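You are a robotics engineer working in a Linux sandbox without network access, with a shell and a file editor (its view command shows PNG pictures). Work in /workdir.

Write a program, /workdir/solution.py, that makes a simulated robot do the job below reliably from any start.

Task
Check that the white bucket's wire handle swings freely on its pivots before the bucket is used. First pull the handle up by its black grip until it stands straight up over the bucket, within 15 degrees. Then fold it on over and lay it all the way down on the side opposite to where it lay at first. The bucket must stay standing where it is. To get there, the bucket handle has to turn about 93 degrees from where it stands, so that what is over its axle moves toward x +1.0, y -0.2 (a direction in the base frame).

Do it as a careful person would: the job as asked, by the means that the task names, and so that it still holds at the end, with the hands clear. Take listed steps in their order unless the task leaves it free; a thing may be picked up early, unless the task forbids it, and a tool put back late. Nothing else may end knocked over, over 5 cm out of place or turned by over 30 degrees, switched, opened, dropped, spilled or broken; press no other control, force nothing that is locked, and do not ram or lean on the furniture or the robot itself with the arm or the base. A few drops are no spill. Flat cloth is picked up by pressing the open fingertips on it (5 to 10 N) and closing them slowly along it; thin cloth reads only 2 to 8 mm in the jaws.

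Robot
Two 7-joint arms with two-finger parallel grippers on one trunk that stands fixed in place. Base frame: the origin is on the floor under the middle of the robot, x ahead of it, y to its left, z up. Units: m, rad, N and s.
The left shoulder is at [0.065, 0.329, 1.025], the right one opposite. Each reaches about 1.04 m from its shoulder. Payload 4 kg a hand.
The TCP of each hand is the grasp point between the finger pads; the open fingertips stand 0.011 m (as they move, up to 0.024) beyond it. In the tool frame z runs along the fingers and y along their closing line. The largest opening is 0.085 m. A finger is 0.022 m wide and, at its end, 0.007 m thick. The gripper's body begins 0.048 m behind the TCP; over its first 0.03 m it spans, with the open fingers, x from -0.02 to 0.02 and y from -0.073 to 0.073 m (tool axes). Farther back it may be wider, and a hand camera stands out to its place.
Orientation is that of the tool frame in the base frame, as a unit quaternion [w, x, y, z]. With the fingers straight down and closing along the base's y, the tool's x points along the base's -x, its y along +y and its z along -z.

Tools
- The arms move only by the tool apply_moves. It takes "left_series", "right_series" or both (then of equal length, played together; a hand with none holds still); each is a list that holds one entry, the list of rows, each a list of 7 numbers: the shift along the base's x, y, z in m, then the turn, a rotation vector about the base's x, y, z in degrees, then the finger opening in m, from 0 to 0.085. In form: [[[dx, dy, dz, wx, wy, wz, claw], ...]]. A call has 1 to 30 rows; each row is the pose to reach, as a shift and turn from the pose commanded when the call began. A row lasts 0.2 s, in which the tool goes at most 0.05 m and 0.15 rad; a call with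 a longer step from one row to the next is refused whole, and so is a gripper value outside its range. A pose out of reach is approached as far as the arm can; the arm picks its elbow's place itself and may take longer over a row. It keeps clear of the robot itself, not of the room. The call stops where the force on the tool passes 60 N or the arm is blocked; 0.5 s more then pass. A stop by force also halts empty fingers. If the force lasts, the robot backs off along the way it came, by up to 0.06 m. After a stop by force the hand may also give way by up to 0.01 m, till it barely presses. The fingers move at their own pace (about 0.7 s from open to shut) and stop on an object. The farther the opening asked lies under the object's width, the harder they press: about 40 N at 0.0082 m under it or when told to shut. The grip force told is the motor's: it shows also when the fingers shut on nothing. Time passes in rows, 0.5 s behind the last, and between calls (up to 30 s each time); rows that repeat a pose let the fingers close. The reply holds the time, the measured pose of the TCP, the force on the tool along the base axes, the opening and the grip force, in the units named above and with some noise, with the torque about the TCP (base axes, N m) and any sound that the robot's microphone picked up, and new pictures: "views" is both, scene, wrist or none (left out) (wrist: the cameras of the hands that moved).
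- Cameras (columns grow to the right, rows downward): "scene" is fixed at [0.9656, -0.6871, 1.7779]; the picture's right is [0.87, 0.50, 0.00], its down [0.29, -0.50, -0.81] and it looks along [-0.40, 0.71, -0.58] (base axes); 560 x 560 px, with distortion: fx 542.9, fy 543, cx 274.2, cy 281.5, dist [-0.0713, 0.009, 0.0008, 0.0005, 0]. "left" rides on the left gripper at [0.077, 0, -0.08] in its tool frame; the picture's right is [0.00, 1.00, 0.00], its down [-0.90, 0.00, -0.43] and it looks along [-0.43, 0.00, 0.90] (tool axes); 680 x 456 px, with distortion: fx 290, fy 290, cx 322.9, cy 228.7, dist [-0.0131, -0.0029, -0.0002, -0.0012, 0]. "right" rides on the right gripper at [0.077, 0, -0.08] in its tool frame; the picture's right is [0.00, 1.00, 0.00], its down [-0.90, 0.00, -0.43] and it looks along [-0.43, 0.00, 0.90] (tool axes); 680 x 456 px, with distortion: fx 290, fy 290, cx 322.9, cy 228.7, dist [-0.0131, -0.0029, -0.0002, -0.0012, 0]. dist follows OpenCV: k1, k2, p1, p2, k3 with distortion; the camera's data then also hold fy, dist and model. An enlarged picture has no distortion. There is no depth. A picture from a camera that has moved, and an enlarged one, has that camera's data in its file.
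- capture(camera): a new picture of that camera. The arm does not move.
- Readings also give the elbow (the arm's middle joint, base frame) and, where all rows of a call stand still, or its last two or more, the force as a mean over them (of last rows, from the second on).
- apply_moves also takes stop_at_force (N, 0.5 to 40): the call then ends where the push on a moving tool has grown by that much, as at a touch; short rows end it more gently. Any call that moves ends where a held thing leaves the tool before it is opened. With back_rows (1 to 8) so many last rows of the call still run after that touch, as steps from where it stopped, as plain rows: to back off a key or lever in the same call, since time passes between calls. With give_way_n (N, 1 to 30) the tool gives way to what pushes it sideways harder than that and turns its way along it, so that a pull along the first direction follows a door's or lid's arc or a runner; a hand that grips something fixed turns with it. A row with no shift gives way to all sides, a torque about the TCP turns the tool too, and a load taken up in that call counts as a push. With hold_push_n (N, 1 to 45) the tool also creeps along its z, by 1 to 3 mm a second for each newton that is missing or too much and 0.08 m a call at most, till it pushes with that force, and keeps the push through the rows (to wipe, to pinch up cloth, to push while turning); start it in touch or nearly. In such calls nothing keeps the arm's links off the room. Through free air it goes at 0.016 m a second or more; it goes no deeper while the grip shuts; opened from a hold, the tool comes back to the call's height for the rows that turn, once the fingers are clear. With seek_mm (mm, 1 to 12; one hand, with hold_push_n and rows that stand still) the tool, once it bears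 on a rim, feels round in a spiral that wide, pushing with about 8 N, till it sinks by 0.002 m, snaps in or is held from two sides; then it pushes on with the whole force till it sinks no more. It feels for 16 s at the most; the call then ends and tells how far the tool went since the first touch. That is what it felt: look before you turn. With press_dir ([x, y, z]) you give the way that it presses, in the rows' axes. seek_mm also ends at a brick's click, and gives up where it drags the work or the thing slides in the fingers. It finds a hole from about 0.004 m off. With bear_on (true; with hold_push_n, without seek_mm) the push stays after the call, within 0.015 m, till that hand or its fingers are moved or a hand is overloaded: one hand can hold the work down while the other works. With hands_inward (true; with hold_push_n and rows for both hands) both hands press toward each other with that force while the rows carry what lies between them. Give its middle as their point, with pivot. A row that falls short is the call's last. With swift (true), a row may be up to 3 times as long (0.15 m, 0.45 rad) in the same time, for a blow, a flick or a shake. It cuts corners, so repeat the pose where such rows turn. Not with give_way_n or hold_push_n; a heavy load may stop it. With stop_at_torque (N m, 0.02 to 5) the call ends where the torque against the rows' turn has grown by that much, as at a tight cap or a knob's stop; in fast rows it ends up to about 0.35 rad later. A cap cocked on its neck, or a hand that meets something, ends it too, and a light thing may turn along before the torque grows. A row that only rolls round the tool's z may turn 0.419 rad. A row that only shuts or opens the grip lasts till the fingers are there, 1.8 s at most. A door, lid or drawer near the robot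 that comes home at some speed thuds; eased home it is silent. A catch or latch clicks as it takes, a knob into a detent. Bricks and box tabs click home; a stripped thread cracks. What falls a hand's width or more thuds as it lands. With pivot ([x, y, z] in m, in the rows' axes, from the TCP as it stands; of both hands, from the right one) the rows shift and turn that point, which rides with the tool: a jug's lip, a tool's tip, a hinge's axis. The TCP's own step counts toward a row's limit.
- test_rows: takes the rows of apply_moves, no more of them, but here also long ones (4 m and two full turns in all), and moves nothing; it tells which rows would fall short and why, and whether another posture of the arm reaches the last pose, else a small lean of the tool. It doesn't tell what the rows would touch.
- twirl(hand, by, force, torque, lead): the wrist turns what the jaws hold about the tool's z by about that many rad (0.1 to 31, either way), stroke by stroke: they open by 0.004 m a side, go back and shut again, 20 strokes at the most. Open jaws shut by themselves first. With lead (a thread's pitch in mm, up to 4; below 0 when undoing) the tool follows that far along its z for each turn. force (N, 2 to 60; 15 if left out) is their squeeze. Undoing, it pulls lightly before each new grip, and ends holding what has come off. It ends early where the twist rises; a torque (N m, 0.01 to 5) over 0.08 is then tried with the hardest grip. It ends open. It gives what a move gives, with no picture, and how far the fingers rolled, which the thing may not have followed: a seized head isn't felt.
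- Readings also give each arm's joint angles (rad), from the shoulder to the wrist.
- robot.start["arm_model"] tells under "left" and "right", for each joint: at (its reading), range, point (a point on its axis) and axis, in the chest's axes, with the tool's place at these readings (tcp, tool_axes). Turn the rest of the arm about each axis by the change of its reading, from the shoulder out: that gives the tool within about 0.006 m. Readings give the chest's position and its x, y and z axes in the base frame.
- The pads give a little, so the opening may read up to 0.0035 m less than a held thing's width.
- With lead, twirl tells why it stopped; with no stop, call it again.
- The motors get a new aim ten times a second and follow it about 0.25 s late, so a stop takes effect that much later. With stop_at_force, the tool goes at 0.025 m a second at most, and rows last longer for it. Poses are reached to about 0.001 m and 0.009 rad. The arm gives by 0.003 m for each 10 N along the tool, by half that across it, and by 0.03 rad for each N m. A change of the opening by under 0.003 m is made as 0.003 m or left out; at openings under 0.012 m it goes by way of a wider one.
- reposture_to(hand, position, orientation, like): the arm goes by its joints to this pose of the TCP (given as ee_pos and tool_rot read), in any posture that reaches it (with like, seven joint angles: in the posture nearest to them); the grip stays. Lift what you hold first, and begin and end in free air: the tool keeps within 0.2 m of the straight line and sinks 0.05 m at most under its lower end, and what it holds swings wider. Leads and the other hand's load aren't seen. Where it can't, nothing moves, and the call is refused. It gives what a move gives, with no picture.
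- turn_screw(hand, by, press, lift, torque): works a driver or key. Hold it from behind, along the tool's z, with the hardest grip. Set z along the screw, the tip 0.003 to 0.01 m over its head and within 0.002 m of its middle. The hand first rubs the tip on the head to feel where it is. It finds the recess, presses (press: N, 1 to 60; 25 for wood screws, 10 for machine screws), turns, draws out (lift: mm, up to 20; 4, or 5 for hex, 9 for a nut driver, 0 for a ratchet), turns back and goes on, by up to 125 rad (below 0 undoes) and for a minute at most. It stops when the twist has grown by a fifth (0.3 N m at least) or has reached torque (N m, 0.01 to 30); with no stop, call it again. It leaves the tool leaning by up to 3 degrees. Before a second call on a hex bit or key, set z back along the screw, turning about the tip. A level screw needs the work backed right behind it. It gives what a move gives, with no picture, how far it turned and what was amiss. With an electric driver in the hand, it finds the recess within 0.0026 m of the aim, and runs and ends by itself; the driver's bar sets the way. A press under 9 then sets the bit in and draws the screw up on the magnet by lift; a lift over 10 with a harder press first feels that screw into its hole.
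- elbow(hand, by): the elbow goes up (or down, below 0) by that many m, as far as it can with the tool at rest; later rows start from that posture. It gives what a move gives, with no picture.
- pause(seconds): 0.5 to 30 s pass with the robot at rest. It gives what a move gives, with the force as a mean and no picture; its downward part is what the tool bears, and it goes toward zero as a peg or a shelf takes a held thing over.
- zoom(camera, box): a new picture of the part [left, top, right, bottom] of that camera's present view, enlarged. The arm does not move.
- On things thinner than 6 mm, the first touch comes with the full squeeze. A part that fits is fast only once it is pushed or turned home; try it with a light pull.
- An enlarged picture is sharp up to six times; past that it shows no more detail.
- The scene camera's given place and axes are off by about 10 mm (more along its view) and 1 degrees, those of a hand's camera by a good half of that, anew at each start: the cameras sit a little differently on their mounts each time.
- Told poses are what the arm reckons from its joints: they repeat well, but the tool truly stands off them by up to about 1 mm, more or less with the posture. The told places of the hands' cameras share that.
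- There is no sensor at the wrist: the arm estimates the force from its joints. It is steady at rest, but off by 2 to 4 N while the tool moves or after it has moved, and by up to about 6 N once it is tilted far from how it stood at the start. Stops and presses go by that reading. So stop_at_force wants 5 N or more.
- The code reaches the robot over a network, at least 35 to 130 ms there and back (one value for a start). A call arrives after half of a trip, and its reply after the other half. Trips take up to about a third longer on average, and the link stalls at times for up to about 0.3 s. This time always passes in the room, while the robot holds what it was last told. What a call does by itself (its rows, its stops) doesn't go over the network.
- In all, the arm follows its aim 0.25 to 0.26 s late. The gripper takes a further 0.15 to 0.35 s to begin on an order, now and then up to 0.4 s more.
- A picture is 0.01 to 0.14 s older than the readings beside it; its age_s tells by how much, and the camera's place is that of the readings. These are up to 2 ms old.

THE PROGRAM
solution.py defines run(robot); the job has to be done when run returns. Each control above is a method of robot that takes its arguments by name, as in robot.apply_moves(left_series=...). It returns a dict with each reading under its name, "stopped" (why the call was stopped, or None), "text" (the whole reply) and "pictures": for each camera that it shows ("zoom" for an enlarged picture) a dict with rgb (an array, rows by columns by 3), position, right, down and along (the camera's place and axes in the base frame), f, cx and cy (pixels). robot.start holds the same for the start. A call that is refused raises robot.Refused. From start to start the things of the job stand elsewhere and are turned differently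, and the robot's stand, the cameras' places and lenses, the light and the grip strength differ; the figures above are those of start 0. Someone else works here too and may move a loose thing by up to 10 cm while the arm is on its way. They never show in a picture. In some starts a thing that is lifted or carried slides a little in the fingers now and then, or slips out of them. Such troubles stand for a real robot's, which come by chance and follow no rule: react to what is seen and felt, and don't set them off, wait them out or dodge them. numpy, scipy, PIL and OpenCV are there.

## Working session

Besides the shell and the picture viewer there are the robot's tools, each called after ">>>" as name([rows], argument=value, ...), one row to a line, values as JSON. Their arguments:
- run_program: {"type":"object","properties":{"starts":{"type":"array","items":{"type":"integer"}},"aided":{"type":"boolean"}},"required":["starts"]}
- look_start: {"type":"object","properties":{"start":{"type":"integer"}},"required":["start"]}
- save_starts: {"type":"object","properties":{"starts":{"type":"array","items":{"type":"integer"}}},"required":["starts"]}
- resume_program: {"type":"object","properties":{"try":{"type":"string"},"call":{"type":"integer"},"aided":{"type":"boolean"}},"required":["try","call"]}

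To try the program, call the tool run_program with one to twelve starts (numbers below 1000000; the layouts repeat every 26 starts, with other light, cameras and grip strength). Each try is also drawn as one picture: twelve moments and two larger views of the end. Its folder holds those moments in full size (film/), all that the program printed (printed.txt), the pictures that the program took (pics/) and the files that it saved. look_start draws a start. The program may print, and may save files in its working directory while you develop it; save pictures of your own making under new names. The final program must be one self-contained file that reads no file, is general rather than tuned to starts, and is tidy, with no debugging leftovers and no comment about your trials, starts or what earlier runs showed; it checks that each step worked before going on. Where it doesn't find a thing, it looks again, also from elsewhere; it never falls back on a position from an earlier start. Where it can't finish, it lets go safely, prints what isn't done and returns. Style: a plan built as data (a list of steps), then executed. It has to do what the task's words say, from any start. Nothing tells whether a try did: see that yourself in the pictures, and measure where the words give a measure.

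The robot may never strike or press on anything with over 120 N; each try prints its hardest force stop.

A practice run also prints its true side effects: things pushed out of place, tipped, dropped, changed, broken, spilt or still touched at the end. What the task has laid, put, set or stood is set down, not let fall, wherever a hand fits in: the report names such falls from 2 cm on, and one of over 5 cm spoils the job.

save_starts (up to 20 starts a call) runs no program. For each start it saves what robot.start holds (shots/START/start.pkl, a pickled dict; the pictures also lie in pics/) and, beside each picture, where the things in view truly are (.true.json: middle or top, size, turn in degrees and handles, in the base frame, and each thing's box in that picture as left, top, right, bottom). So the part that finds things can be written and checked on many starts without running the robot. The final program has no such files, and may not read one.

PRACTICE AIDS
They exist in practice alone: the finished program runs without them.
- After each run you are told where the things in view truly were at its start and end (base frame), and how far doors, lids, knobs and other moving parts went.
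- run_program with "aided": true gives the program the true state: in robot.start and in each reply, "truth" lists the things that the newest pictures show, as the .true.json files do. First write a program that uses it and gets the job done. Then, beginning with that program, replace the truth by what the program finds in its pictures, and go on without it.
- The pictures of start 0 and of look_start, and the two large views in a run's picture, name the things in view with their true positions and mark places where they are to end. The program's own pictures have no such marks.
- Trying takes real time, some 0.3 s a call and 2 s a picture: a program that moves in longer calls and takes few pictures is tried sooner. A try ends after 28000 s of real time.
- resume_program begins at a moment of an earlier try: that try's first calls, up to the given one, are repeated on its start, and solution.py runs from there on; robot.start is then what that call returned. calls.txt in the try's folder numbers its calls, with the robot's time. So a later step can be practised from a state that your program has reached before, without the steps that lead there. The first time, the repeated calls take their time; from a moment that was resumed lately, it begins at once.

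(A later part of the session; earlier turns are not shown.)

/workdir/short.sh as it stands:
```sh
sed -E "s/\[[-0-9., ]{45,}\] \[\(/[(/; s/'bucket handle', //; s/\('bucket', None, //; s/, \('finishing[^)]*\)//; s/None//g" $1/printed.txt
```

>>> run_program(starts=[0,1], aided=true)

```text
start 0: the program ran to its end; ended at 78 s after 34 calls; force stops 0; side effects: pail was pushed out of place; pail/bail is still touched; picture: runs/014_start0/film.png
truly, at the start (base frame, m): bucket handle middle [0.639, 0.037, 1.138], turned to 93.0 degrees (shut 93.0, open -93.0); bucket middle [0.768, 0.006, 1.032], turned -104.0 degrees
truly, at the end (base frame, m): bucket handle middle [0.861, -0.014, 1.273], turned to -15.2 degrees (shut 93.0, open -93.0); bucket middle [0.827, -0.007, 1.032], turned -102.0 degrees; flat disc casting middle [1.052, 0.091, 0.912], turned -90.0 degrees; large flat lid mould middle [1.052, 0.091, 0.907], turned -90.0 degrees; vibrating plate middle [1.02, -0.36, 0.989], slid to 0.0 (shut -0.002, open 0.005)
truly, parts that move: bucket handle turns from 93 (shut) to -93 (open) degrees: 93 at the start, -15.2 to 93 on the way, -15.2 at the end; vibrating plate slides from -2 (shut) to 5 (open) mm: 0 at the start, 0 to 0 on the way, 0 at the end
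-3 tilt 0 [(0.0852, 0.1, [0.4, -0.4, -0.2]), (0.0852, 0.1, [-0.4, -0.1, 0.6])]
left 1.0 [[-0.353 -0.236  0.479  2.075  1.69  -1.498 -1.28 ]]
right 1.0 [[-0.374 -0.221  0.468  2.071  1.684 -1.527 -1.271]]
look       t=30 moved [0. 0. 0.] head 166.5 angle -3 tilt 0 [(0.0852, 0.0, [0.1, -0.2, 0.3]), (0.0852, 0.0, [-0.4, -0.0, 0.3])]
Bucket(centre=array([0.768, 0.006, 1.145]), heading=np.float64(166.53479190518829), angle=-3.0) Carry(hand='left', skew=0, pitch=26, camera=1) [-0.342  0.078 -1.177  1.997 -0.951 -0.762 -0.691] Help(hand='right', side=-1, round_by=48, slant=22, pitch=10.0) [-0.486  0.653 -0.486  0.843 -1.001  1.049 -0.254]
parked     t=50 moved [0. 0. 0.] head 166.5 angle -3 tilt 0 [(0.0852, 0.1, [-0.0, -0.2, 0.2]), (0.0852, 0.1, [-0.3, 0.0, -0.1])]
waiting    t=53 moved [0. 0. 0.] head 166.5 angle -3 tilt 0 [(0.0293, 0.1, [-0.6, 0.1, 0.2]), (0.0852, 0.1, [-0.4, 0.0, -0.1])]
pinched    t=58 moved [0. 0. 0.] head 166.5 angle -3 tilt 0 [(0.0204, 7.0, [0.1, -0.1, -0.4]), (0.0852, 0.1, [-0.3, 0.0, -0.2])]
lifted     t=62 moved [ 4. -1. 11.] head 166.3 angle 11 tilt 7 [(0.0204, 7.7, [0.1, -0.4, -0.4]), (0.0852, 0.0, [-0.2, 0.0, -0.2])]
deep       t=67 moved [-9.  3.  0.] head 166.3 angle 27 tilt 0 [(0.02, 4.9, [0.5, 0.5, -0.4]), (0.0852, 0.0, [-0.2, 0.0, -0.2])]
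upright    t=73 moved [-3.  1. 12.] head 166.3 angle 92 tilt 0 [(0.0204, 6.0, [-0.3, 0.1, -0.7]), (0.0852, 0.1, [-0.2, -0.1, -0.2])]
SETBACK the left hand ended 0.086 m off its aim (stopped in row 19 (left hand): the held thing left the tool; the commanded pose is now the measured one)
clock: 77.6
left_ee_pos: [0.8593, -0.015, 1.2869]
left_tool_rot: [0.427, 0.66, 0.52, 0.334]
left_contact_force: [1.8, -0.6, -2.4]
left_wrist_torque: [-0.23, -0.33, -0.27]
left_gripper_width: 0.02
left_finger_force: 5.4
left_joint angles: [0.274, 0.885, -1.031, 0.504, -1.778, -0.929, 0.981]
left_elbow: [0.3719, 0.251, 1.2959]
right_ee_pos: [0.7842, -0.2518, 1.3494]
right_tool_rot: [-0.606, 0.72, -0.26, 0.218]
right_contact_force: [0.7, 0.9, -0.9]
right_wrist_torque: [0.19, 0.12, -0.23]
right_gripper_width: 0.0852
right_finger_force: 0.1
right_joint angles: [-0.494, 0.653, -0.501, 0.85, -0.995, 1.038, -0.253]
right_elbow: [0.2801, -0.4551, 1.3609]
left joints allow a turn about the tool's z of: [2.094, -4.014]
chest position: [-0.0, -0.0001, 1.0247]
chest axes: [[1.0, 0.0, 0.0], [0.0, 1.0, 0.0], [0.0, 0.0, 1.0]]
stopped in row 19 (left hand): the held thing left the tool; the commanded pose is now the measured one

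start 1: the program ran to its end; ended at 78 s after 34 calls; force stops 0; side effects: pail was pushed out of place; pail/bail is still touched; picture: runs/014_start1/film.png
truly, at the start (base frame, m): bucket handle middle [0.535, 0.029, 1.138], turned to 93.0 degrees (shut 93.0, open -93.0); bucket middle [0.666, 0.011, 1.032], turned -98.0 degrees
truly, at the end (base frame, m): bucket handle middle [0.758, -0.003, 1.274], turned to -14.2 degrees (shut 93.0, open -93.0); bucket middle [0.726, 0.002, 1.032], turned -99.0 degrees; vibrating plate middle [0.92, -0.31, 0.989], slid to 0.0 (shut -0.002, open 0.005); flat disc casting middle [0.952, 0.141, 0.912], turned -90.0 degrees
truly, parts that move: bucket handle turns from 93 (shut) to -93 (open) degrees: 93 at the start, -14.2 to 93 on the way, -14.2 at the end; vibrating plate slides from -2 (shut) to 5 (open) mm: 0 at the start, 0 to 0 on the way, 0 at the end; vibration dial turns from 0 (shut) to 120 (open) degrees: 0 at the start, 0 to 0 on the way, 0 at the end; finishing drawer slides from 0 (shut) to 360 (open) mm: 0 at the start, 0 to 0 on the way, 0 at the end
angle -3 tilt 0 [(0.0853, 0.1, [0.0, 0.1, 0.1]), (0.0853, 0.1, [-0.4, 0.0, 0.5])]
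left 1.0 [[ 0.296 -0.309  0.959  1.984 -1.254  1.416  1.784]]
right 1.0 [[ 0.283 -0.27   0.983  1.98  -1.283  1.488  1.817]]
look       t=31 moved [0. 0. 0.] head 172.1 angle -3 tilt 0 [(0.0853, 0.1, [0.2, -0.4, 0.1]), (0.0853, 0.0, [0.3, 0.1, 0.1])]
Bucket(centre=array([0.666, 0.011, 1.145]), heading=np.float64(172.09283729704154), angle=-3.0) Carry(hand='left', skew=0, pitch=26, camera=1) [ 0.464 -0.04  -0.721  2.055 -1.344 -1.093 -0.517] Help(hand='right', side=-1, round_by=48, slant=35, pitch=10.0) [-0.499  0.835 -0.603  0.511 -0.903  1.47  -0.316]
parked     t=49 moved [0. 0. 0.] head 172.1 angle -3 tilt 0 [(0.0853, 0.1, [0.1, -0.2, -0.5]), (0.0853, 0.0, [0.5, -0.0, -0.1])]
waiting    t=52 moved [0. 0. 0.] head 172.1 angle -3 tilt 0 [(0.0293, 0.1, [-0.3, 0.4, 0.0]), (0.0853, 0.1, [0.4, 0.1, -0.0])]
pinched    t=58 moved [-1.  0.  0.] head 172.1 angle -3 tilt 0 [(0.0205, 8.5, [-0.4, 0.3, 0.2]), (0.0853, 0.1, [0.4, 0.1, -0.0])]
lifted     t=61 moved [ 3. -1. 11.] head 172.2 angle 10 tilt 7 [(0.0205, 9.1, [-0.3, -0.3, 0.6]), (0.0853, 0.1, [0.5, 0.1, -0.1])]
deep       t=66 moved [-13.   1.   0.] head 172.1 angle 27 tilt 0 [(0.02, 4.7, [0.3, -0.1, 0.1]), (0.0853, 0.1, [0.5, 0.1, -0.1])]
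upright    t=73 moved [-1. -1. 13.] head 172.1 angle 91 tilt 1 [(0.0205, 4.7, [-0.4, -0.2, -0.2]), (0.0853, 0.1, [0.4, 0.1, 0.1])]
SETBACK the left hand ended 0.088 m off its aim (stopped in row 18 (left hand): the held thing left the tool; the commanded pose is now the measured one)
clock: 77.6
left_ee_pos: [0.7562, -0.0024, 1.2878]
left_tool_rot: [0.411, 0.633, 0.553, 0.354]
left_contact_force: [2.6, 0.6, -0.7]
left_wrist_torque: [-0.04, -0.04, 0.06]
left_gripper_width: 0.02
left_finger_force: 4.7
left_joint angles: [0.278, 0.564, -0.686, 1.012, -1.904, -0.864, 0.548]
left_elbow: [0.2752, 0.276, 1.383]
right_ee_pos: [0.7333, -0.2543, 1.3496]
right_tool_rot: [-0.632, 0.753, -0.139, 0.119]
right_contact_force: [-1.4, 2.6, 3.1]
right_wrist_torque: [-0.56, 0.48, -0.46]
right_gripper_width: 0.0853
right_finger_force: 0.1
right_joint angles: [-0.391, 0.787, -0.131, 0.529, -1.295, 1.571, -0.258]
right_elbow: [0.333, -0.448, 1.322]
left joints allow a turn about the tool's z of: [2.443, -4.189]
chest position: [0.0001, -0.0, 1.0247]
chest axes: [[1.0, 0.0, 0.0], [0.0, 1.0, 0.0], [0.0, 0.0, 1.0]]
stopped in row 18 (left hand): the held thing left the tool; the commanded pose is now the measured one
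```

```bash
cd /workdir && for r in 005 006 007 008; do echo == $r; sed -n '/^def run/,$p' runs/${r}_start4/solution.py; sh short.sh runs/${r}_start4 | cut -c1-220; done; ls runs/014_start0/pics | grep png | tr '\n' ' '
```

```text
== 005
def run(robot):
    np.set_printoptions(precision=3,suppress=True)
    h=[x for x in robot.start['truth'] if x['name']=='bucket handle'][0]
    c=np.array(h['pivot']); g=np.array(h['handles'][0]); u=g-c;u[2]=0;u/=np.linalg.norm(u); a=np.cross(u,UP)
    G=lambda al: c+0.146*(u*np.cos(np.radians(al))+UP*np.sin(np.radians(al)))
    turn=lambda al: Rot.from_rotvec(a*np.radians(al)).as_matrix()
    H=Hand(robot,'left'); R=frame_zy(-u,UP)
    if R[1,0]<0: R=frame_zy(-u,-UP)
    H.repost(G(-3)+u*0.12+UP*0.02,R)
    H.path([(G(-3)+u*0.06+UP*0.018,R,0.085)],'pre',views='both')
    H.path([(G(-3)+u*0.005+UP*0.018,R,0.085)],'in',views='both')
    H.path([(G(-3)+u*0.005+UP*0.036,R,0.085)],'touch',step=0.005,views='both')
    H.path([(G(20)+u*0.0+UP*0.0325,R,0.085)],'scoop',step=0.005,views='both')
    H.path([(G(20)+UP*(w/2-0.01),R,w) for w in np.arange(0.08,0.024,-0.005)],'narrow',views='both')
    H.path([(G(20),R,0.019)]*4,'close',views='both')
    H.path([(G(al),turn(al-20)@R,0.019) for al in range(20,46,3)],'lift',views='both')
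    R2=H.R
    H.path([(H.p,R2,0.06)]*10,'open',views='both')
    H.path([(H.p-R2[:,2]*0.08,R2,0.06)],'out',views='both')
    H.path([(H.p,R2,0.06)]*20,'wait',views='both')
repost [ 0.941  0.422 -0.355  2.125 -1.292 -1.544 -0.939] 10.1  [0.4879, 0.028, 1.1578] F [2.4, 1.3, -1.7] w 0.0852 0.1 [(93.0, [0.621, 0.036, 1.138], ), [0.753, 0.044, 1.032], 0)] []
pre 11.6  [0.5479, 0.0312, 1.1549] F [0.7, 2.2, 0.1] w 0.0852 0.1 [(93.0, [0.621, 0.036, 1.138], ), [0.753, 0.044, 1.032], 0)] []
in 12.9  [0.603, 0.0349, 1.155] F [1.7, 0.9, -0.4] w 0.0852 0.1 [(93.0, [0.621, 0.036, 1.138], ), [0.753, 0.044, 1.032], 0)] []
touch 14.3  [0.6027, 0.035, 1.173] F [1.9, 2.2, -2.0] w 0.0852 0.0 [(92.3, [0.62, 0.036, 1.14], ), [0.753, 0.044, 1.032], 0)] []
scoop 17.4  [0.6164, 0.0353, 1.227] F [2.2, 1.1, -4.2] w 0.0852 0.1 [(82.8, [0.631, 0.037, 1.19], ), [0.745, 0.043, 1.045], 7)] []
narrow 20.4  [0.6158, 0.0358, 1.1966] F [-0.3, 2.1, -2.5] w 0.0256 0.4 [(83.0, [0.642, 0.038, 1.19], ), [0.755, 0.044, 1.045], 8)] []
close 22.6  [0.6165, 0.0359, 1.1958] F [1.8, 2.2, -3.3] w 0.0204 3.5 [(83.1, [0.643, 0.038, 1.191], ), [0.755, 0.044, 1.045], 8)] []
lift 25.0  [0.648, 0.0374, 1.2479] F [0.9, 0.3, -2.8] w 0.0204 4.0 [(82.5, [0.672, 0.039, 1.234], ), [0.741, 0.042, 1.062], 23)] []
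open 29.0  [0.6482, 0.0376, 1.2474] F [-1.6, 0.6, -0.5] w 0.0604 0.6 [(86.8, [0.656, 0.037, 1.22], ), [0.735, 0.042, 1.061], 21)] []
out 30.6  [0.5755, 0.0331, 1.2792] F [1.9, 0.5, -0.9] w 0.0604 0.4 [(40.2, [0.584, 0.033, 1.247], ), [0.669, 0.038, 1.032], 0)] []
wait 35.2  [0.5755, 0.033, 1.2789] F [1.6, 0.5, -0.8] w 0.0604 0.5 [(40.3, [0.583, 0.033, 1.246], ), [0.669, 0.038, 1.032], 0)] []
== 006
def run(robot):
    np.set_printoptions(precision=3,suppress=True)
    h=[x for x in robot.start['truth'] if x['name']=='bucket handle'][0]
    c=np.array(h['pivot']); g=np.array(h['handles'][0]); u=g-c;u[2]=0;u/=np.linalg.norm(u); a=np.cross(u,UP)
    G=lambda al: c+0.146*(u*np.cos(np.radians(al))+UP*np.sin(np.radians(al)))
    turn=lambda al: Rot.from_rotvec(a*np.radians(al)).as_matrix()
    H=Hand(robot,'left'); R=frame_zy(-u,UP)
    if R[1,0]<0: R=frame_zy(-u,-UP)
    R=turn(15)@R; z=R[:,2]; n=turn(15)@UP
    tip=lambda w: 0.011+0.013*np.sqrt(max(0,1-(w/0.085)**2))
    def P(al,w,L,gap=0): return G(al)+z*(L-tip(w))+n*(w/2-0.0105-gap)
    H.repost(G(-3)+u*0.12+UP*0.05,R)
    H.path([(P(-3,0.085,-0.05,0.01),R,0.085)],'pre',views='both')
    H.path([(P(-3,0.085,0.006,0.01),R,0.085)],'in',views='both')
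    H.path([(P(-3,0.085,0.006),R,0.085)],'touch',step=0.005,views='both')
    H.path([(P(al,0.085,0.006),R,0.085) for al in range(-2,11,1)],'scoop',step=0.005,views='both')
    H.path([(P(al,0.085,0.006),R,0.085) for al in range(11,31,2)],'scoop',step=0.005,views='both')
    H.path([(P(30,0.085,0.006,0.015),R,0.085)],'lower',step=0.005,views='both')
    H.path([(P(al,0.085,0.006),R,0.085) for al in range(25,61,2)],'scoop',step=0.02,views='both')
    H.path([(P(60,0.085,0.006,0.015),R,0.085)],'lower',step=0.005,views='both')
    H.path([(H.p,R,0.085)]*10,'wait',views='both')
repost [ 0.632  0.26  -0.676  1.933 -1.545 -1.337 -0.524] 9.9  [0.4876, 0.0275, 1.1873] F [1.8, 0.9, -0.5] w 0.0852 0.1 [(93.0, [0.621, 0.036, 1.138], ), [0.753, 0.044, 1.032], 0)] []
pre 11.3  [0.5542, 0.0315, 1.1738] F [-0.5, 0.7, -1.0] w 0.0852 0.1 [(93.0, [0.621, 0.036, 1.138], ), [0.753, 0.044, 1.032], 0)] []
in 12.5  [0.6087, 0.0353, 1.1589] F [0.7, 1.1, 0.2] w 0.0852 0.1 [(93.0, [0.621, 0.036, 1.138], ), [0.753, 0.044, 1.032], 0)] []
touch 13.7  [0.6108, 0.0353, 1.1702] F [0.9, 1.9, -1.3] w 0.0852 0.1 [(93.0, [0.621, 0.036, 1.138], ), [0.753, 0.044, 1.032], 0)] []
scoop 16.9  [0.6128, 0.0357, 1.2028] F [0.0, 0.7, -1.7] w 0.0852 0.1 [(80.8, [0.622, 0.036, 1.166], ), [0.753, 0.044, 1.032], 0)] []
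scoop 21.4  [0.6294, 0.0367, 1.248] F [-0.1, 0.8, -1.8] w 0.0852 0.0 [(61.7, [0.637, 0.037, 1.208], ), [0.753, 0.044, 1.032], 0)] []
lower 22.8  [0.6265, 0.0363, 1.2352] F [0.6, 1.0, 0.6] w 0.0852 0.0 [(67.1, [0.631, 0.037, 1.197], ), [0.753, 0.044, 1.032], 0)] []
scoop 27.0  [0.6817, 0.0397, 1.3018] F [0.6, 0.7, -1.1] w 0.0852 0.0 [(32.0, [0.683, 0.04, 1.258], ), [0.753, 0.044, 1.032], 0)] []
lower 28.2  [0.6796, 0.0397, 1.2889] F [1.6, 1.6, -0.5] w 0.0852 0.1 [(38.7, [0.67, 0.039, 1.249], ), [0.753, 0.044, 1.032], 0)] []
wait 30.8  [0.6798, 0.0398, 1.289] F [1.6, 1.4, -0.7] w 0.0852 0.0 [(38.6, [0.67, 0.039, 1.249], ), [0.753, 0.044, 1.032], 0)] []
== 007
def run(robot):
    np.set_printoptions(precision=3,suppress=True)
    h=[x for x in robot.start['truth'] if x['name']=='bucket handle'][0]
    c=np.array(h['pivot']); g=np.array(h['handles'][0]); u=g-c;u[2]=0;u/=np.linalg.norm(u); a=np.cross(u,UP)
    G=lambda al: c+0.146*(u*np.cos(np.radians(al))+UP*np.sin(np.radians(al)))
    turn=lambda al: Rot.from_rotvec(a*np.radians(al)).as_matrix()
    H=Hand(robot,'left'); R0=frame_zy(-u,UP)
    if R0[1,0]<0: R0=frame_zy(-u,-UP)
    tip=lambda w: 0.011+0.013*np.sqrt(max(0,1-(w/0.085)**2))
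    def P(al,th,w,L,gap=None):
        R=turn(th)@R0; n=turn(th)@UP
        return G(al)+R[:,2]*(L-tip(w))+n*(0 if gap is None else w/2-0.0105-gap),R,w
    H.repost(G(-3)+u*0.12+UP*0.05,turn(15)@R0)
    H.path([P(-3,0,0.028,-0.05)]*3,'pre',views='both')
    H.path([P(-3,0,0.028,0.004)],'in',views='both')
    H.path([P(-3,0,0.019,0.004)]*4,'close',views='both')
    H.path([P(al,0,0.019,0.004) for al in range(-2,23,2)],'lift',views='both')
    H.path([P(al,(al-22)*0.5,0.019,0.004) for al in range(24,71,2)],'lift',views='both')
    for al0,al in ((70,72),(72,77),(77,81),(81,85),(85,90)):
        H.path([P(x,(x-22)*0.5,0.019,0.004) for x in np.linspace(al0,al,3)],'lift',views='both')
        H.path([P(al,(al-22)*0.5,0.04,0.004)]*12,'open',views='both')
        H.path([P(al,(al-22)*0.5,0.019,0.004)]*5,'close',views='both')
    H.path([P(90,34,0.05,0.004)]*4+[P(90,34,0.05,-0.05)],'out',views='both')
    H.path([P(90,34,0.05,-0.05)]*20,'wait',views='both')
    H.path([P(90,0,0.0,-0.05)]*3+[P(90,0,0.0,0.04)]*1,'push',step=0.005,views='both')
    H.path([P(90,0,0.0,0.04)]*10,'wait',views='both')
repost [ 0.632  0.26  -0.676  1.933 -1.545 -1.337 -0.524] 9.8  [0.4877, 0.0277, 1.188] F [2.4, 0.6, -1.0] w 0.0852 0.1 [(93.0, [0.621, 0.036, 1.138], ), [0.753, 0.044, 1.032], 0)] []
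pre 11.7  [0.5344, 0.0301, 1.1372] F [0.4, 1.0, -0.8] w 0.028 0.0 [(93.0, [0.621, 0.036, 1.138], ), [0.753, 0.044, 1.032], 0)] []
in 13.0  [0.5882, 0.0339, 1.1375] F [1.1, 0.9, 0.5] w 0.028 0.1 [(93.0, [0.621, 0.036, 1.138], ), [0.753, 0.044, 1.032], 0)] []
close 14.8  [0.5881, 0.0338, 1.1387] F [1.5, 2.2, 2.0] w 0.0208 3.3 [(93.0, [0.621, 0.036, 1.138], ), [0.753, 0.044, 1.032], 0)] []
lift 18.0  [0.598, 0.0343, 1.1998] F [0.8, 2.1, -2.1] w 0.0208 3.7 [(68.4, [0.631, 0.036, 1.194], ), [0.754, 0.044, 1.032], 0)] []
lift 23.5  [0.6849, 0.0399, 1.2905] F [-0.2, 0.6, 1.2] w 0.0204 3.3 [(21.2, [0.709, 0.041, 1.269], ), [0.757, 0.044, 1.032], 0)] []
lift 24.7  [0.6901, 0.0402, 1.2925] F [-0.6, 0.0, -0.6] w 0.0204 3.5 [(19.1, [0.713, 0.041, 1.271], ), [0.757, 0.044, 1.032], 0)] []
open 27.7  [0.6912, 0.0401, 1.2916] F [1.4, 0.4, -1.1] w 0.0404 0.1 [(24.8, [0.701, 0.04, 1.266], ), [0.757, 0.044, 1.032], 0)] []
close 29.3  [0.6903, 0.0405, 1.2912] F [1.4, 1.2, 0.4] w 0.0204 4.0 [(18.2, [0.709, 0.041, 1.271], ), [0.75, 0.043, 1.032], 0)] []
lift 30.6  [0.7028, 0.041, 1.2961] F [0.8, -0.1, -1.3] w 0.0204 4.3 [(12.4, [0.72, 0.041, 1.275], ), [0.749, 0.043, 1.032], 0)] []
open 33.5  [0.7035, 0.041, 1.2959] F [0.3, 1.3, -0.7] w 0.0404 0.7 [(18.1, [0.708, 0.041, 1.271], ), [0.749, 0.043, 1.032], 0)] []
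close 35.3  [0.7031, 0.0412, 1.2952] F [1.5, 1.1, 0.1] w 0.0204 3.2 [(11.3, [0.717, 0.041, 1.275], ), [0.743, 0.043, 1.032], 0)] []
lift 36.5  [0.7132, 0.0419, 1.2986] F [-0.9, 0.8, -2.1] w 0.0204 2.7 [(4.6, [0.727, 0.042, 1.277], ), [0.738, 0.042, 1.033], 0)] []
open 39.6  [0.7141, 0.0415, 1.2984] F [0.2, 0.4, -0.2] w 0.0404 0.1 [(4.5, [0.727, 0.041, 1.277], ), [0.737, 0.042, 1.032], 0)] []
close 41.7  [0.713, 0.0416, 1.2983] F [0.7, 0.2, -0.3] w 0.0204 2.9 [(4.5, [0.727, 0.041, 1.277], ), [0.737, 0.042, 1.032], 0)] []
lift 43.7  [0.7239, 0.0419, 1.2997] F [-0.5, -0.2, -3.1] w 0.0204 3.0 [(0.0, [0.737, 0.042, 1.278], ), [0.737, 0.042, 1.033], 0)] []
open 47.4  [0.7244, 0.0423, 1.2997] F [0.3, -0.9, -0.9] w 0.0404 0.0 [(-2.6, [0.738, 0.042, 1.278], ), [0.732, 0.041, 1.032], 0)] []
close 49.0  [0.7231, 0.0424, 1.301] F [-0.4, 0.4, 1.1] w 0.0204 2.3 [(-2.6, [0.738, 0.042, 1.278], ), [0.732, 0.041, 1.032], 0)] []
lift 51.0  [0.7371, 0.0433, 1.3011] F [0.6, 0.8, -1.6] w 0.0204 2.9 [(-6.2, [0.751, 0.042, 1.277], ), [0.737, 0.042, 1.033], 0)] []
open 54.8  [0.7381, 0.0437, 1.301] F [1.0, 1.3, -0.6] w 0.0404 0.2 [(-93.0, [0.877, 0.049, 1.138], ), [0.744, 0.042, 1.032], 0)] []
close 56.4  [0.7367, 0.0423, 1.3014] F [1.1, 0.1, 0.2] w 0.0192 0.0 [(-93.0, [0.877, 0.049, 1.138], ), [0.744, 0.042, 1.032], 0)] []
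out 58.6  [0.6938, 0.04, 1.3302] F [0.3, 0.6, -0.1] w 0.0504 0.0 [(-93.0, [0.877, 0.049, 1.138], ), [0.744, 0.042, 1.032], 0)] []
wait 63.2  [0.6939, 0.0403, 1.3306] F [0.4, 0.5, -0.2] w 0.0504 0.2 [(-93.0, [0.877, 0.049, 1.138], ), [0.744, 0.042, 1.032], 0)] []
push 69.8  [0.7692, 0.0449, 1.2911] F [1.8, 1.4, 0.1] w 0.0 19.9 [(-93.0, [0.877, 0.049, 1.138], ), [0.744, 0.042, 1.032], 0)] []
wait 72.5  [0.7692, 0.0449, 1.2911] F [2.0, 1.8, 0.1] w 0.0 20.3 [(-93.0, [0.877, 0.049, 1.138], ), [0.744, 0.042, 1.032], 0)] []
== 008
def run(robot):
    np.set_printoptions(precision=3,suppress=True)
    h=[x for x in robot.start['truth'] if x['name']=='bucket handle'][0]
    c=np.array(h['pivot']); g=np.array(h['handles'][0]); u=g-c;u[2]=0;u/=np.linalg.norm(u); a=np.cross(u,UP)
    G=lambda al: c+0.146*(u*np.cos(np.radians(al))+UP*np.sin(np.radians(al)))
    turn=lambda al: Rot.from_rotvec(a*np.radians(al)).as_matrix()
    H=Hand(robot,'left'); R0=frame_zy(-u,UP); B=Hand(robot,'right')
    if R0[1,0]<0: R0=frame_zy(-u,-UP)
    tip=lambda w: 0.011+0.013*np.sqrt(max(0,1-(w/0.085)**2))
    def P(al,th,w,L,gap=None):
        R=turn(th)@R0; n=turn(th)@UP
        return G(al)+R[:,2]*(L-tip(w))+n*(0 if gap is None else w/2-0.0105-gap),R,w
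    H.repost(G(-3)+u*0.12+UP*0.05,turn(15)@R0)
    H.path([P(-3,0,0.028,-0.05)]*3,'pre',views='both')
    H.path([P(-3,0,0.028,0.004)],'in')
    H.path([P(-3,0,0.019,0.004)]*4,'close')
    H.path([P(al,0,0.019,0.004) for al in range(-2,21,2)],'lift',views='both')
    H.path([P(20,0,0.026,0.004)]*4+[P(20,0,0.026,0.014)]*2+[P(20,0,0.019,0.014)]*4,'deeper',views='both')
    th=lambda al: np.interp(al,[20,90,180],[0,28,28])
    for a0,a1 in ((20,60),(60,90),(90,105),(105,120),(120,135),(135,150),(150,160)):
        H.path([P(al,th(al),0.019,0.014) for al in np.arange(a0,a1+.1,2.5)[1:]],'lift %d'%a1,views='both')
    for sg in (50,):
        sg=np.radians(sg); rad=-u*np.cos(sg)-a*np.sin(sg)
        if rad[1]>0: rad=-u*np.cos(sg)+a*np.sin(sg)
        z=np.array([0.75,0.66,-0.35]); R=frame_zy(z,UP)
        if R[1,0]>0: R=frame_zy(z,-UP)
        p=c+rad*0.146+UP*0.05-R[:,2]*0.1
        B.repost(p,R)
        B.path([(p,R,0.085)],'look',views='both')
        B.path([(p+R[:,2]*0.04,R,0.085)],'look',views='both')
        R=frame_zy([0.75,0.4,-0.7],[0.5,-0.9,0]); 
        if R[2,0]<0: R=frame_zy([0.75,0.4,-0.7],[-0.5,0.9,0])
        B.path([(p+UP*0.03,R,0.085)],'look',views='both')
        B.path([(c+rad*0.146+UP*0.1,R,0.085)],'look',views='both')
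repost [ 0.632  0.26  -0.676  1.933 -1.545 -1.337 -0.524] 9.8  [0.4877, 0.0277, 1.188] F [2.4, 0.6, -1.0] w 0.0852 0.1 [(93.0, [0.621, 0.036, 1.138], ), [0.753, 0.044, 1.032], 0)] []
pre 11.7  [0.5344, 0.0301, 1.1372] F [0.4, 1.0, -0.8] w 0.028 0.0 [(93.0, [0.621, 0.036, 1.138], ), [0.753, 0.044, 1.032], 0)] []
in 13.0  [0.5882, 0.0339, 1.1375] F [1.1, 0.9, 0.5] w 0.028 0.1 [(93.0, [0.621, 0.036, 1.138], ), [0.753, 0.044, 1.032], 0)] []
close 14.8  [0.588, 0.0339, 1.1388] F [1.5, 2.2, 1.8] w 0.0208 3.8 [(93.0, [0.621, 0.036, 1.138], ), [0.753, 0.044, 1.032], 0)] []
lift 17.8  [0.5961, 0.0342, 1.1957] F [0.2, 0.7, -1.3] w 0.0208 3.7 [(70.2, [0.629, 0.036, 1.19], ), [0.753, 0.044, 1.032], 0)] []
deeper 21.4  [0.6069, 0.0355, 1.1946] F [1.0, 2.1, 0.5] w 0.0204 3.9 [(70.6, [0.628, 0.036, 1.189], ), [0.754, 0.044, 1.032], 0)] []
lift 60 25.2  [0.6705, 0.0389, 1.2743] F [-0.2, 0.6, -1.4] w 0.0204 3.2 [(30.6, [0.687, 0.039, 1.259], ), [0.754, 0.043, 1.032], 0)] []
lift 90 28.2  [0.7442, 0.0438, 1.2954] F [0.1, 1.5, 0.2] w 0.0204 3.4 [(1.2, [0.752, 0.043, 1.278], ), [0.754, 0.043, 1.032], 0)] []
lift 105 30.0  [0.7822, 0.0459, 1.2911] F [0.1, 0.8, 1.6] w 0.0204 3.8 [(-12.9, [0.785, 0.045, 1.275], ), [0.756, 0.043, 1.032], 0), ('large flat lid mould', , [1.002, 0.091, 0.907], 0)] []
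lift 120 31.9  [0.8172, 0.0482, 1.2779] F [3.2, 0.2, 3.6] w 0.02 4.1 [(-26.8, [0.815, 0.046, 1.264], ), [0.756, 0.043, 1.032], 0), ('large flat lid mould', , [1.002, 0.091, 0.907], 0), ('flat pot lid', , [0.968, 0.205, 0
lift 135 33.7  [0.8476, 0.0502, 1.2527] F [1.6, 1.3, 1.7] w 0.0204 2.6 [(-43.6, [0.841, 0.048, 1.241], ), [0.75, 0.043, 1.032], 0), ('large flat lid mould', , [1.002, 0.091, 0.907], 0), ('flat pot lid', , [0.968, 0.205, 
lift 150 36.2  [0.8702, 0.0513, 1.2233] F [-0.7, 1.6, -1.7] w 0.0204 3.2 [(-58.7, [0.862, 0.049, 1.214], ), [0.748, 0.042, 1.032], 0), ('large flat lid mould', , [1.002, 0.091, 0.907], 0), ('flat pot lid', , [0.968, 0.20
lift 160 37.7  [0.8813, 0.0521, 1.2001] F [0.7, 0.3, -0.1] w 0.0204 3.0 [(-69.0, [0.872, 0.05, 1.193], ), [0.748, 0.043, 1.032], 0), ('large flat lid mould', , [1.002, 0.091, 0.907], 0), ('flat pot lid', , [0.968, 0.205,
repost [-0.379  0.586 -0.726  1.282 -0.717  0.425 -0.372] 45.0  [0.7832, -0.1244, 1.2283] F [1.2, -0.9, -0.6] w 0.0852 0.1 [(-69.0, [0.873, 0.05, 1.193], ), [0.749, 0.043, 1.032], 0), ('large flat lid mould', , [1.002, 0
look 45.8  [0.7825, -0.1243, 1.2281] F [-0.5, 0.6, -1.1] w 0.0852 0.1 [(-69.0, [0.872, 0.05, 1.193], ), [0.749, 0.043, 1.032], 0), ('flat disc casting', , [1.002, 0.091, 0.912], 0), ('large flat lid mould', , [1.002, 0.0
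look 47.1  [0.8113, -0.0999, 1.2144] F [1.3, -1.0, 0.1] w 0.0852 0.1 [(-69.0, [0.872, 0.05, 1.193], ), [0.749, 0.043, 1.032], 0), ('flat disc casting', , [1.002, 0.091, 0.912], 0), ('large flat lid mould', , [1.002, 0.09
look 49.9  [0.7829, -0.1246, 1.2583] F [-0.4, -1.0, -0.6] w 0.0852 0.0 [(-69.0, [0.873, 0.05, 1.193], ), [0.749, 0.043, 1.032], 0), ('flat disc casting', , [1.002, 0.091, 0.912], 0), ('large flat lid mould', , [1.002, 0.
look 51.6  [0.8533, -0.0625, 1.2457] F [-0.1, -0.5, -0.1] w 0.0852 0.1 [(-69.0, [0.873, 0.05, 1.193], ), [0.749, 0.043, 1.032], 0), ('flat disc casting', , [1.002, 0.091, 0.912], 0), ('large flat lid mould', , [1.002, 0.
000_left.png 000_right.png 000_scene.png 003_left.png 004_right.png 009_scene.png 010_left.png 011_right.png 016_scene.png 017_left.png 018_right.png 020_left.png 021_scene.png 026_left.png 027_scene.png 029_scene.png 033_left.png 034_scene.png 037_scene.png 038_left.png 039_right.png 
```

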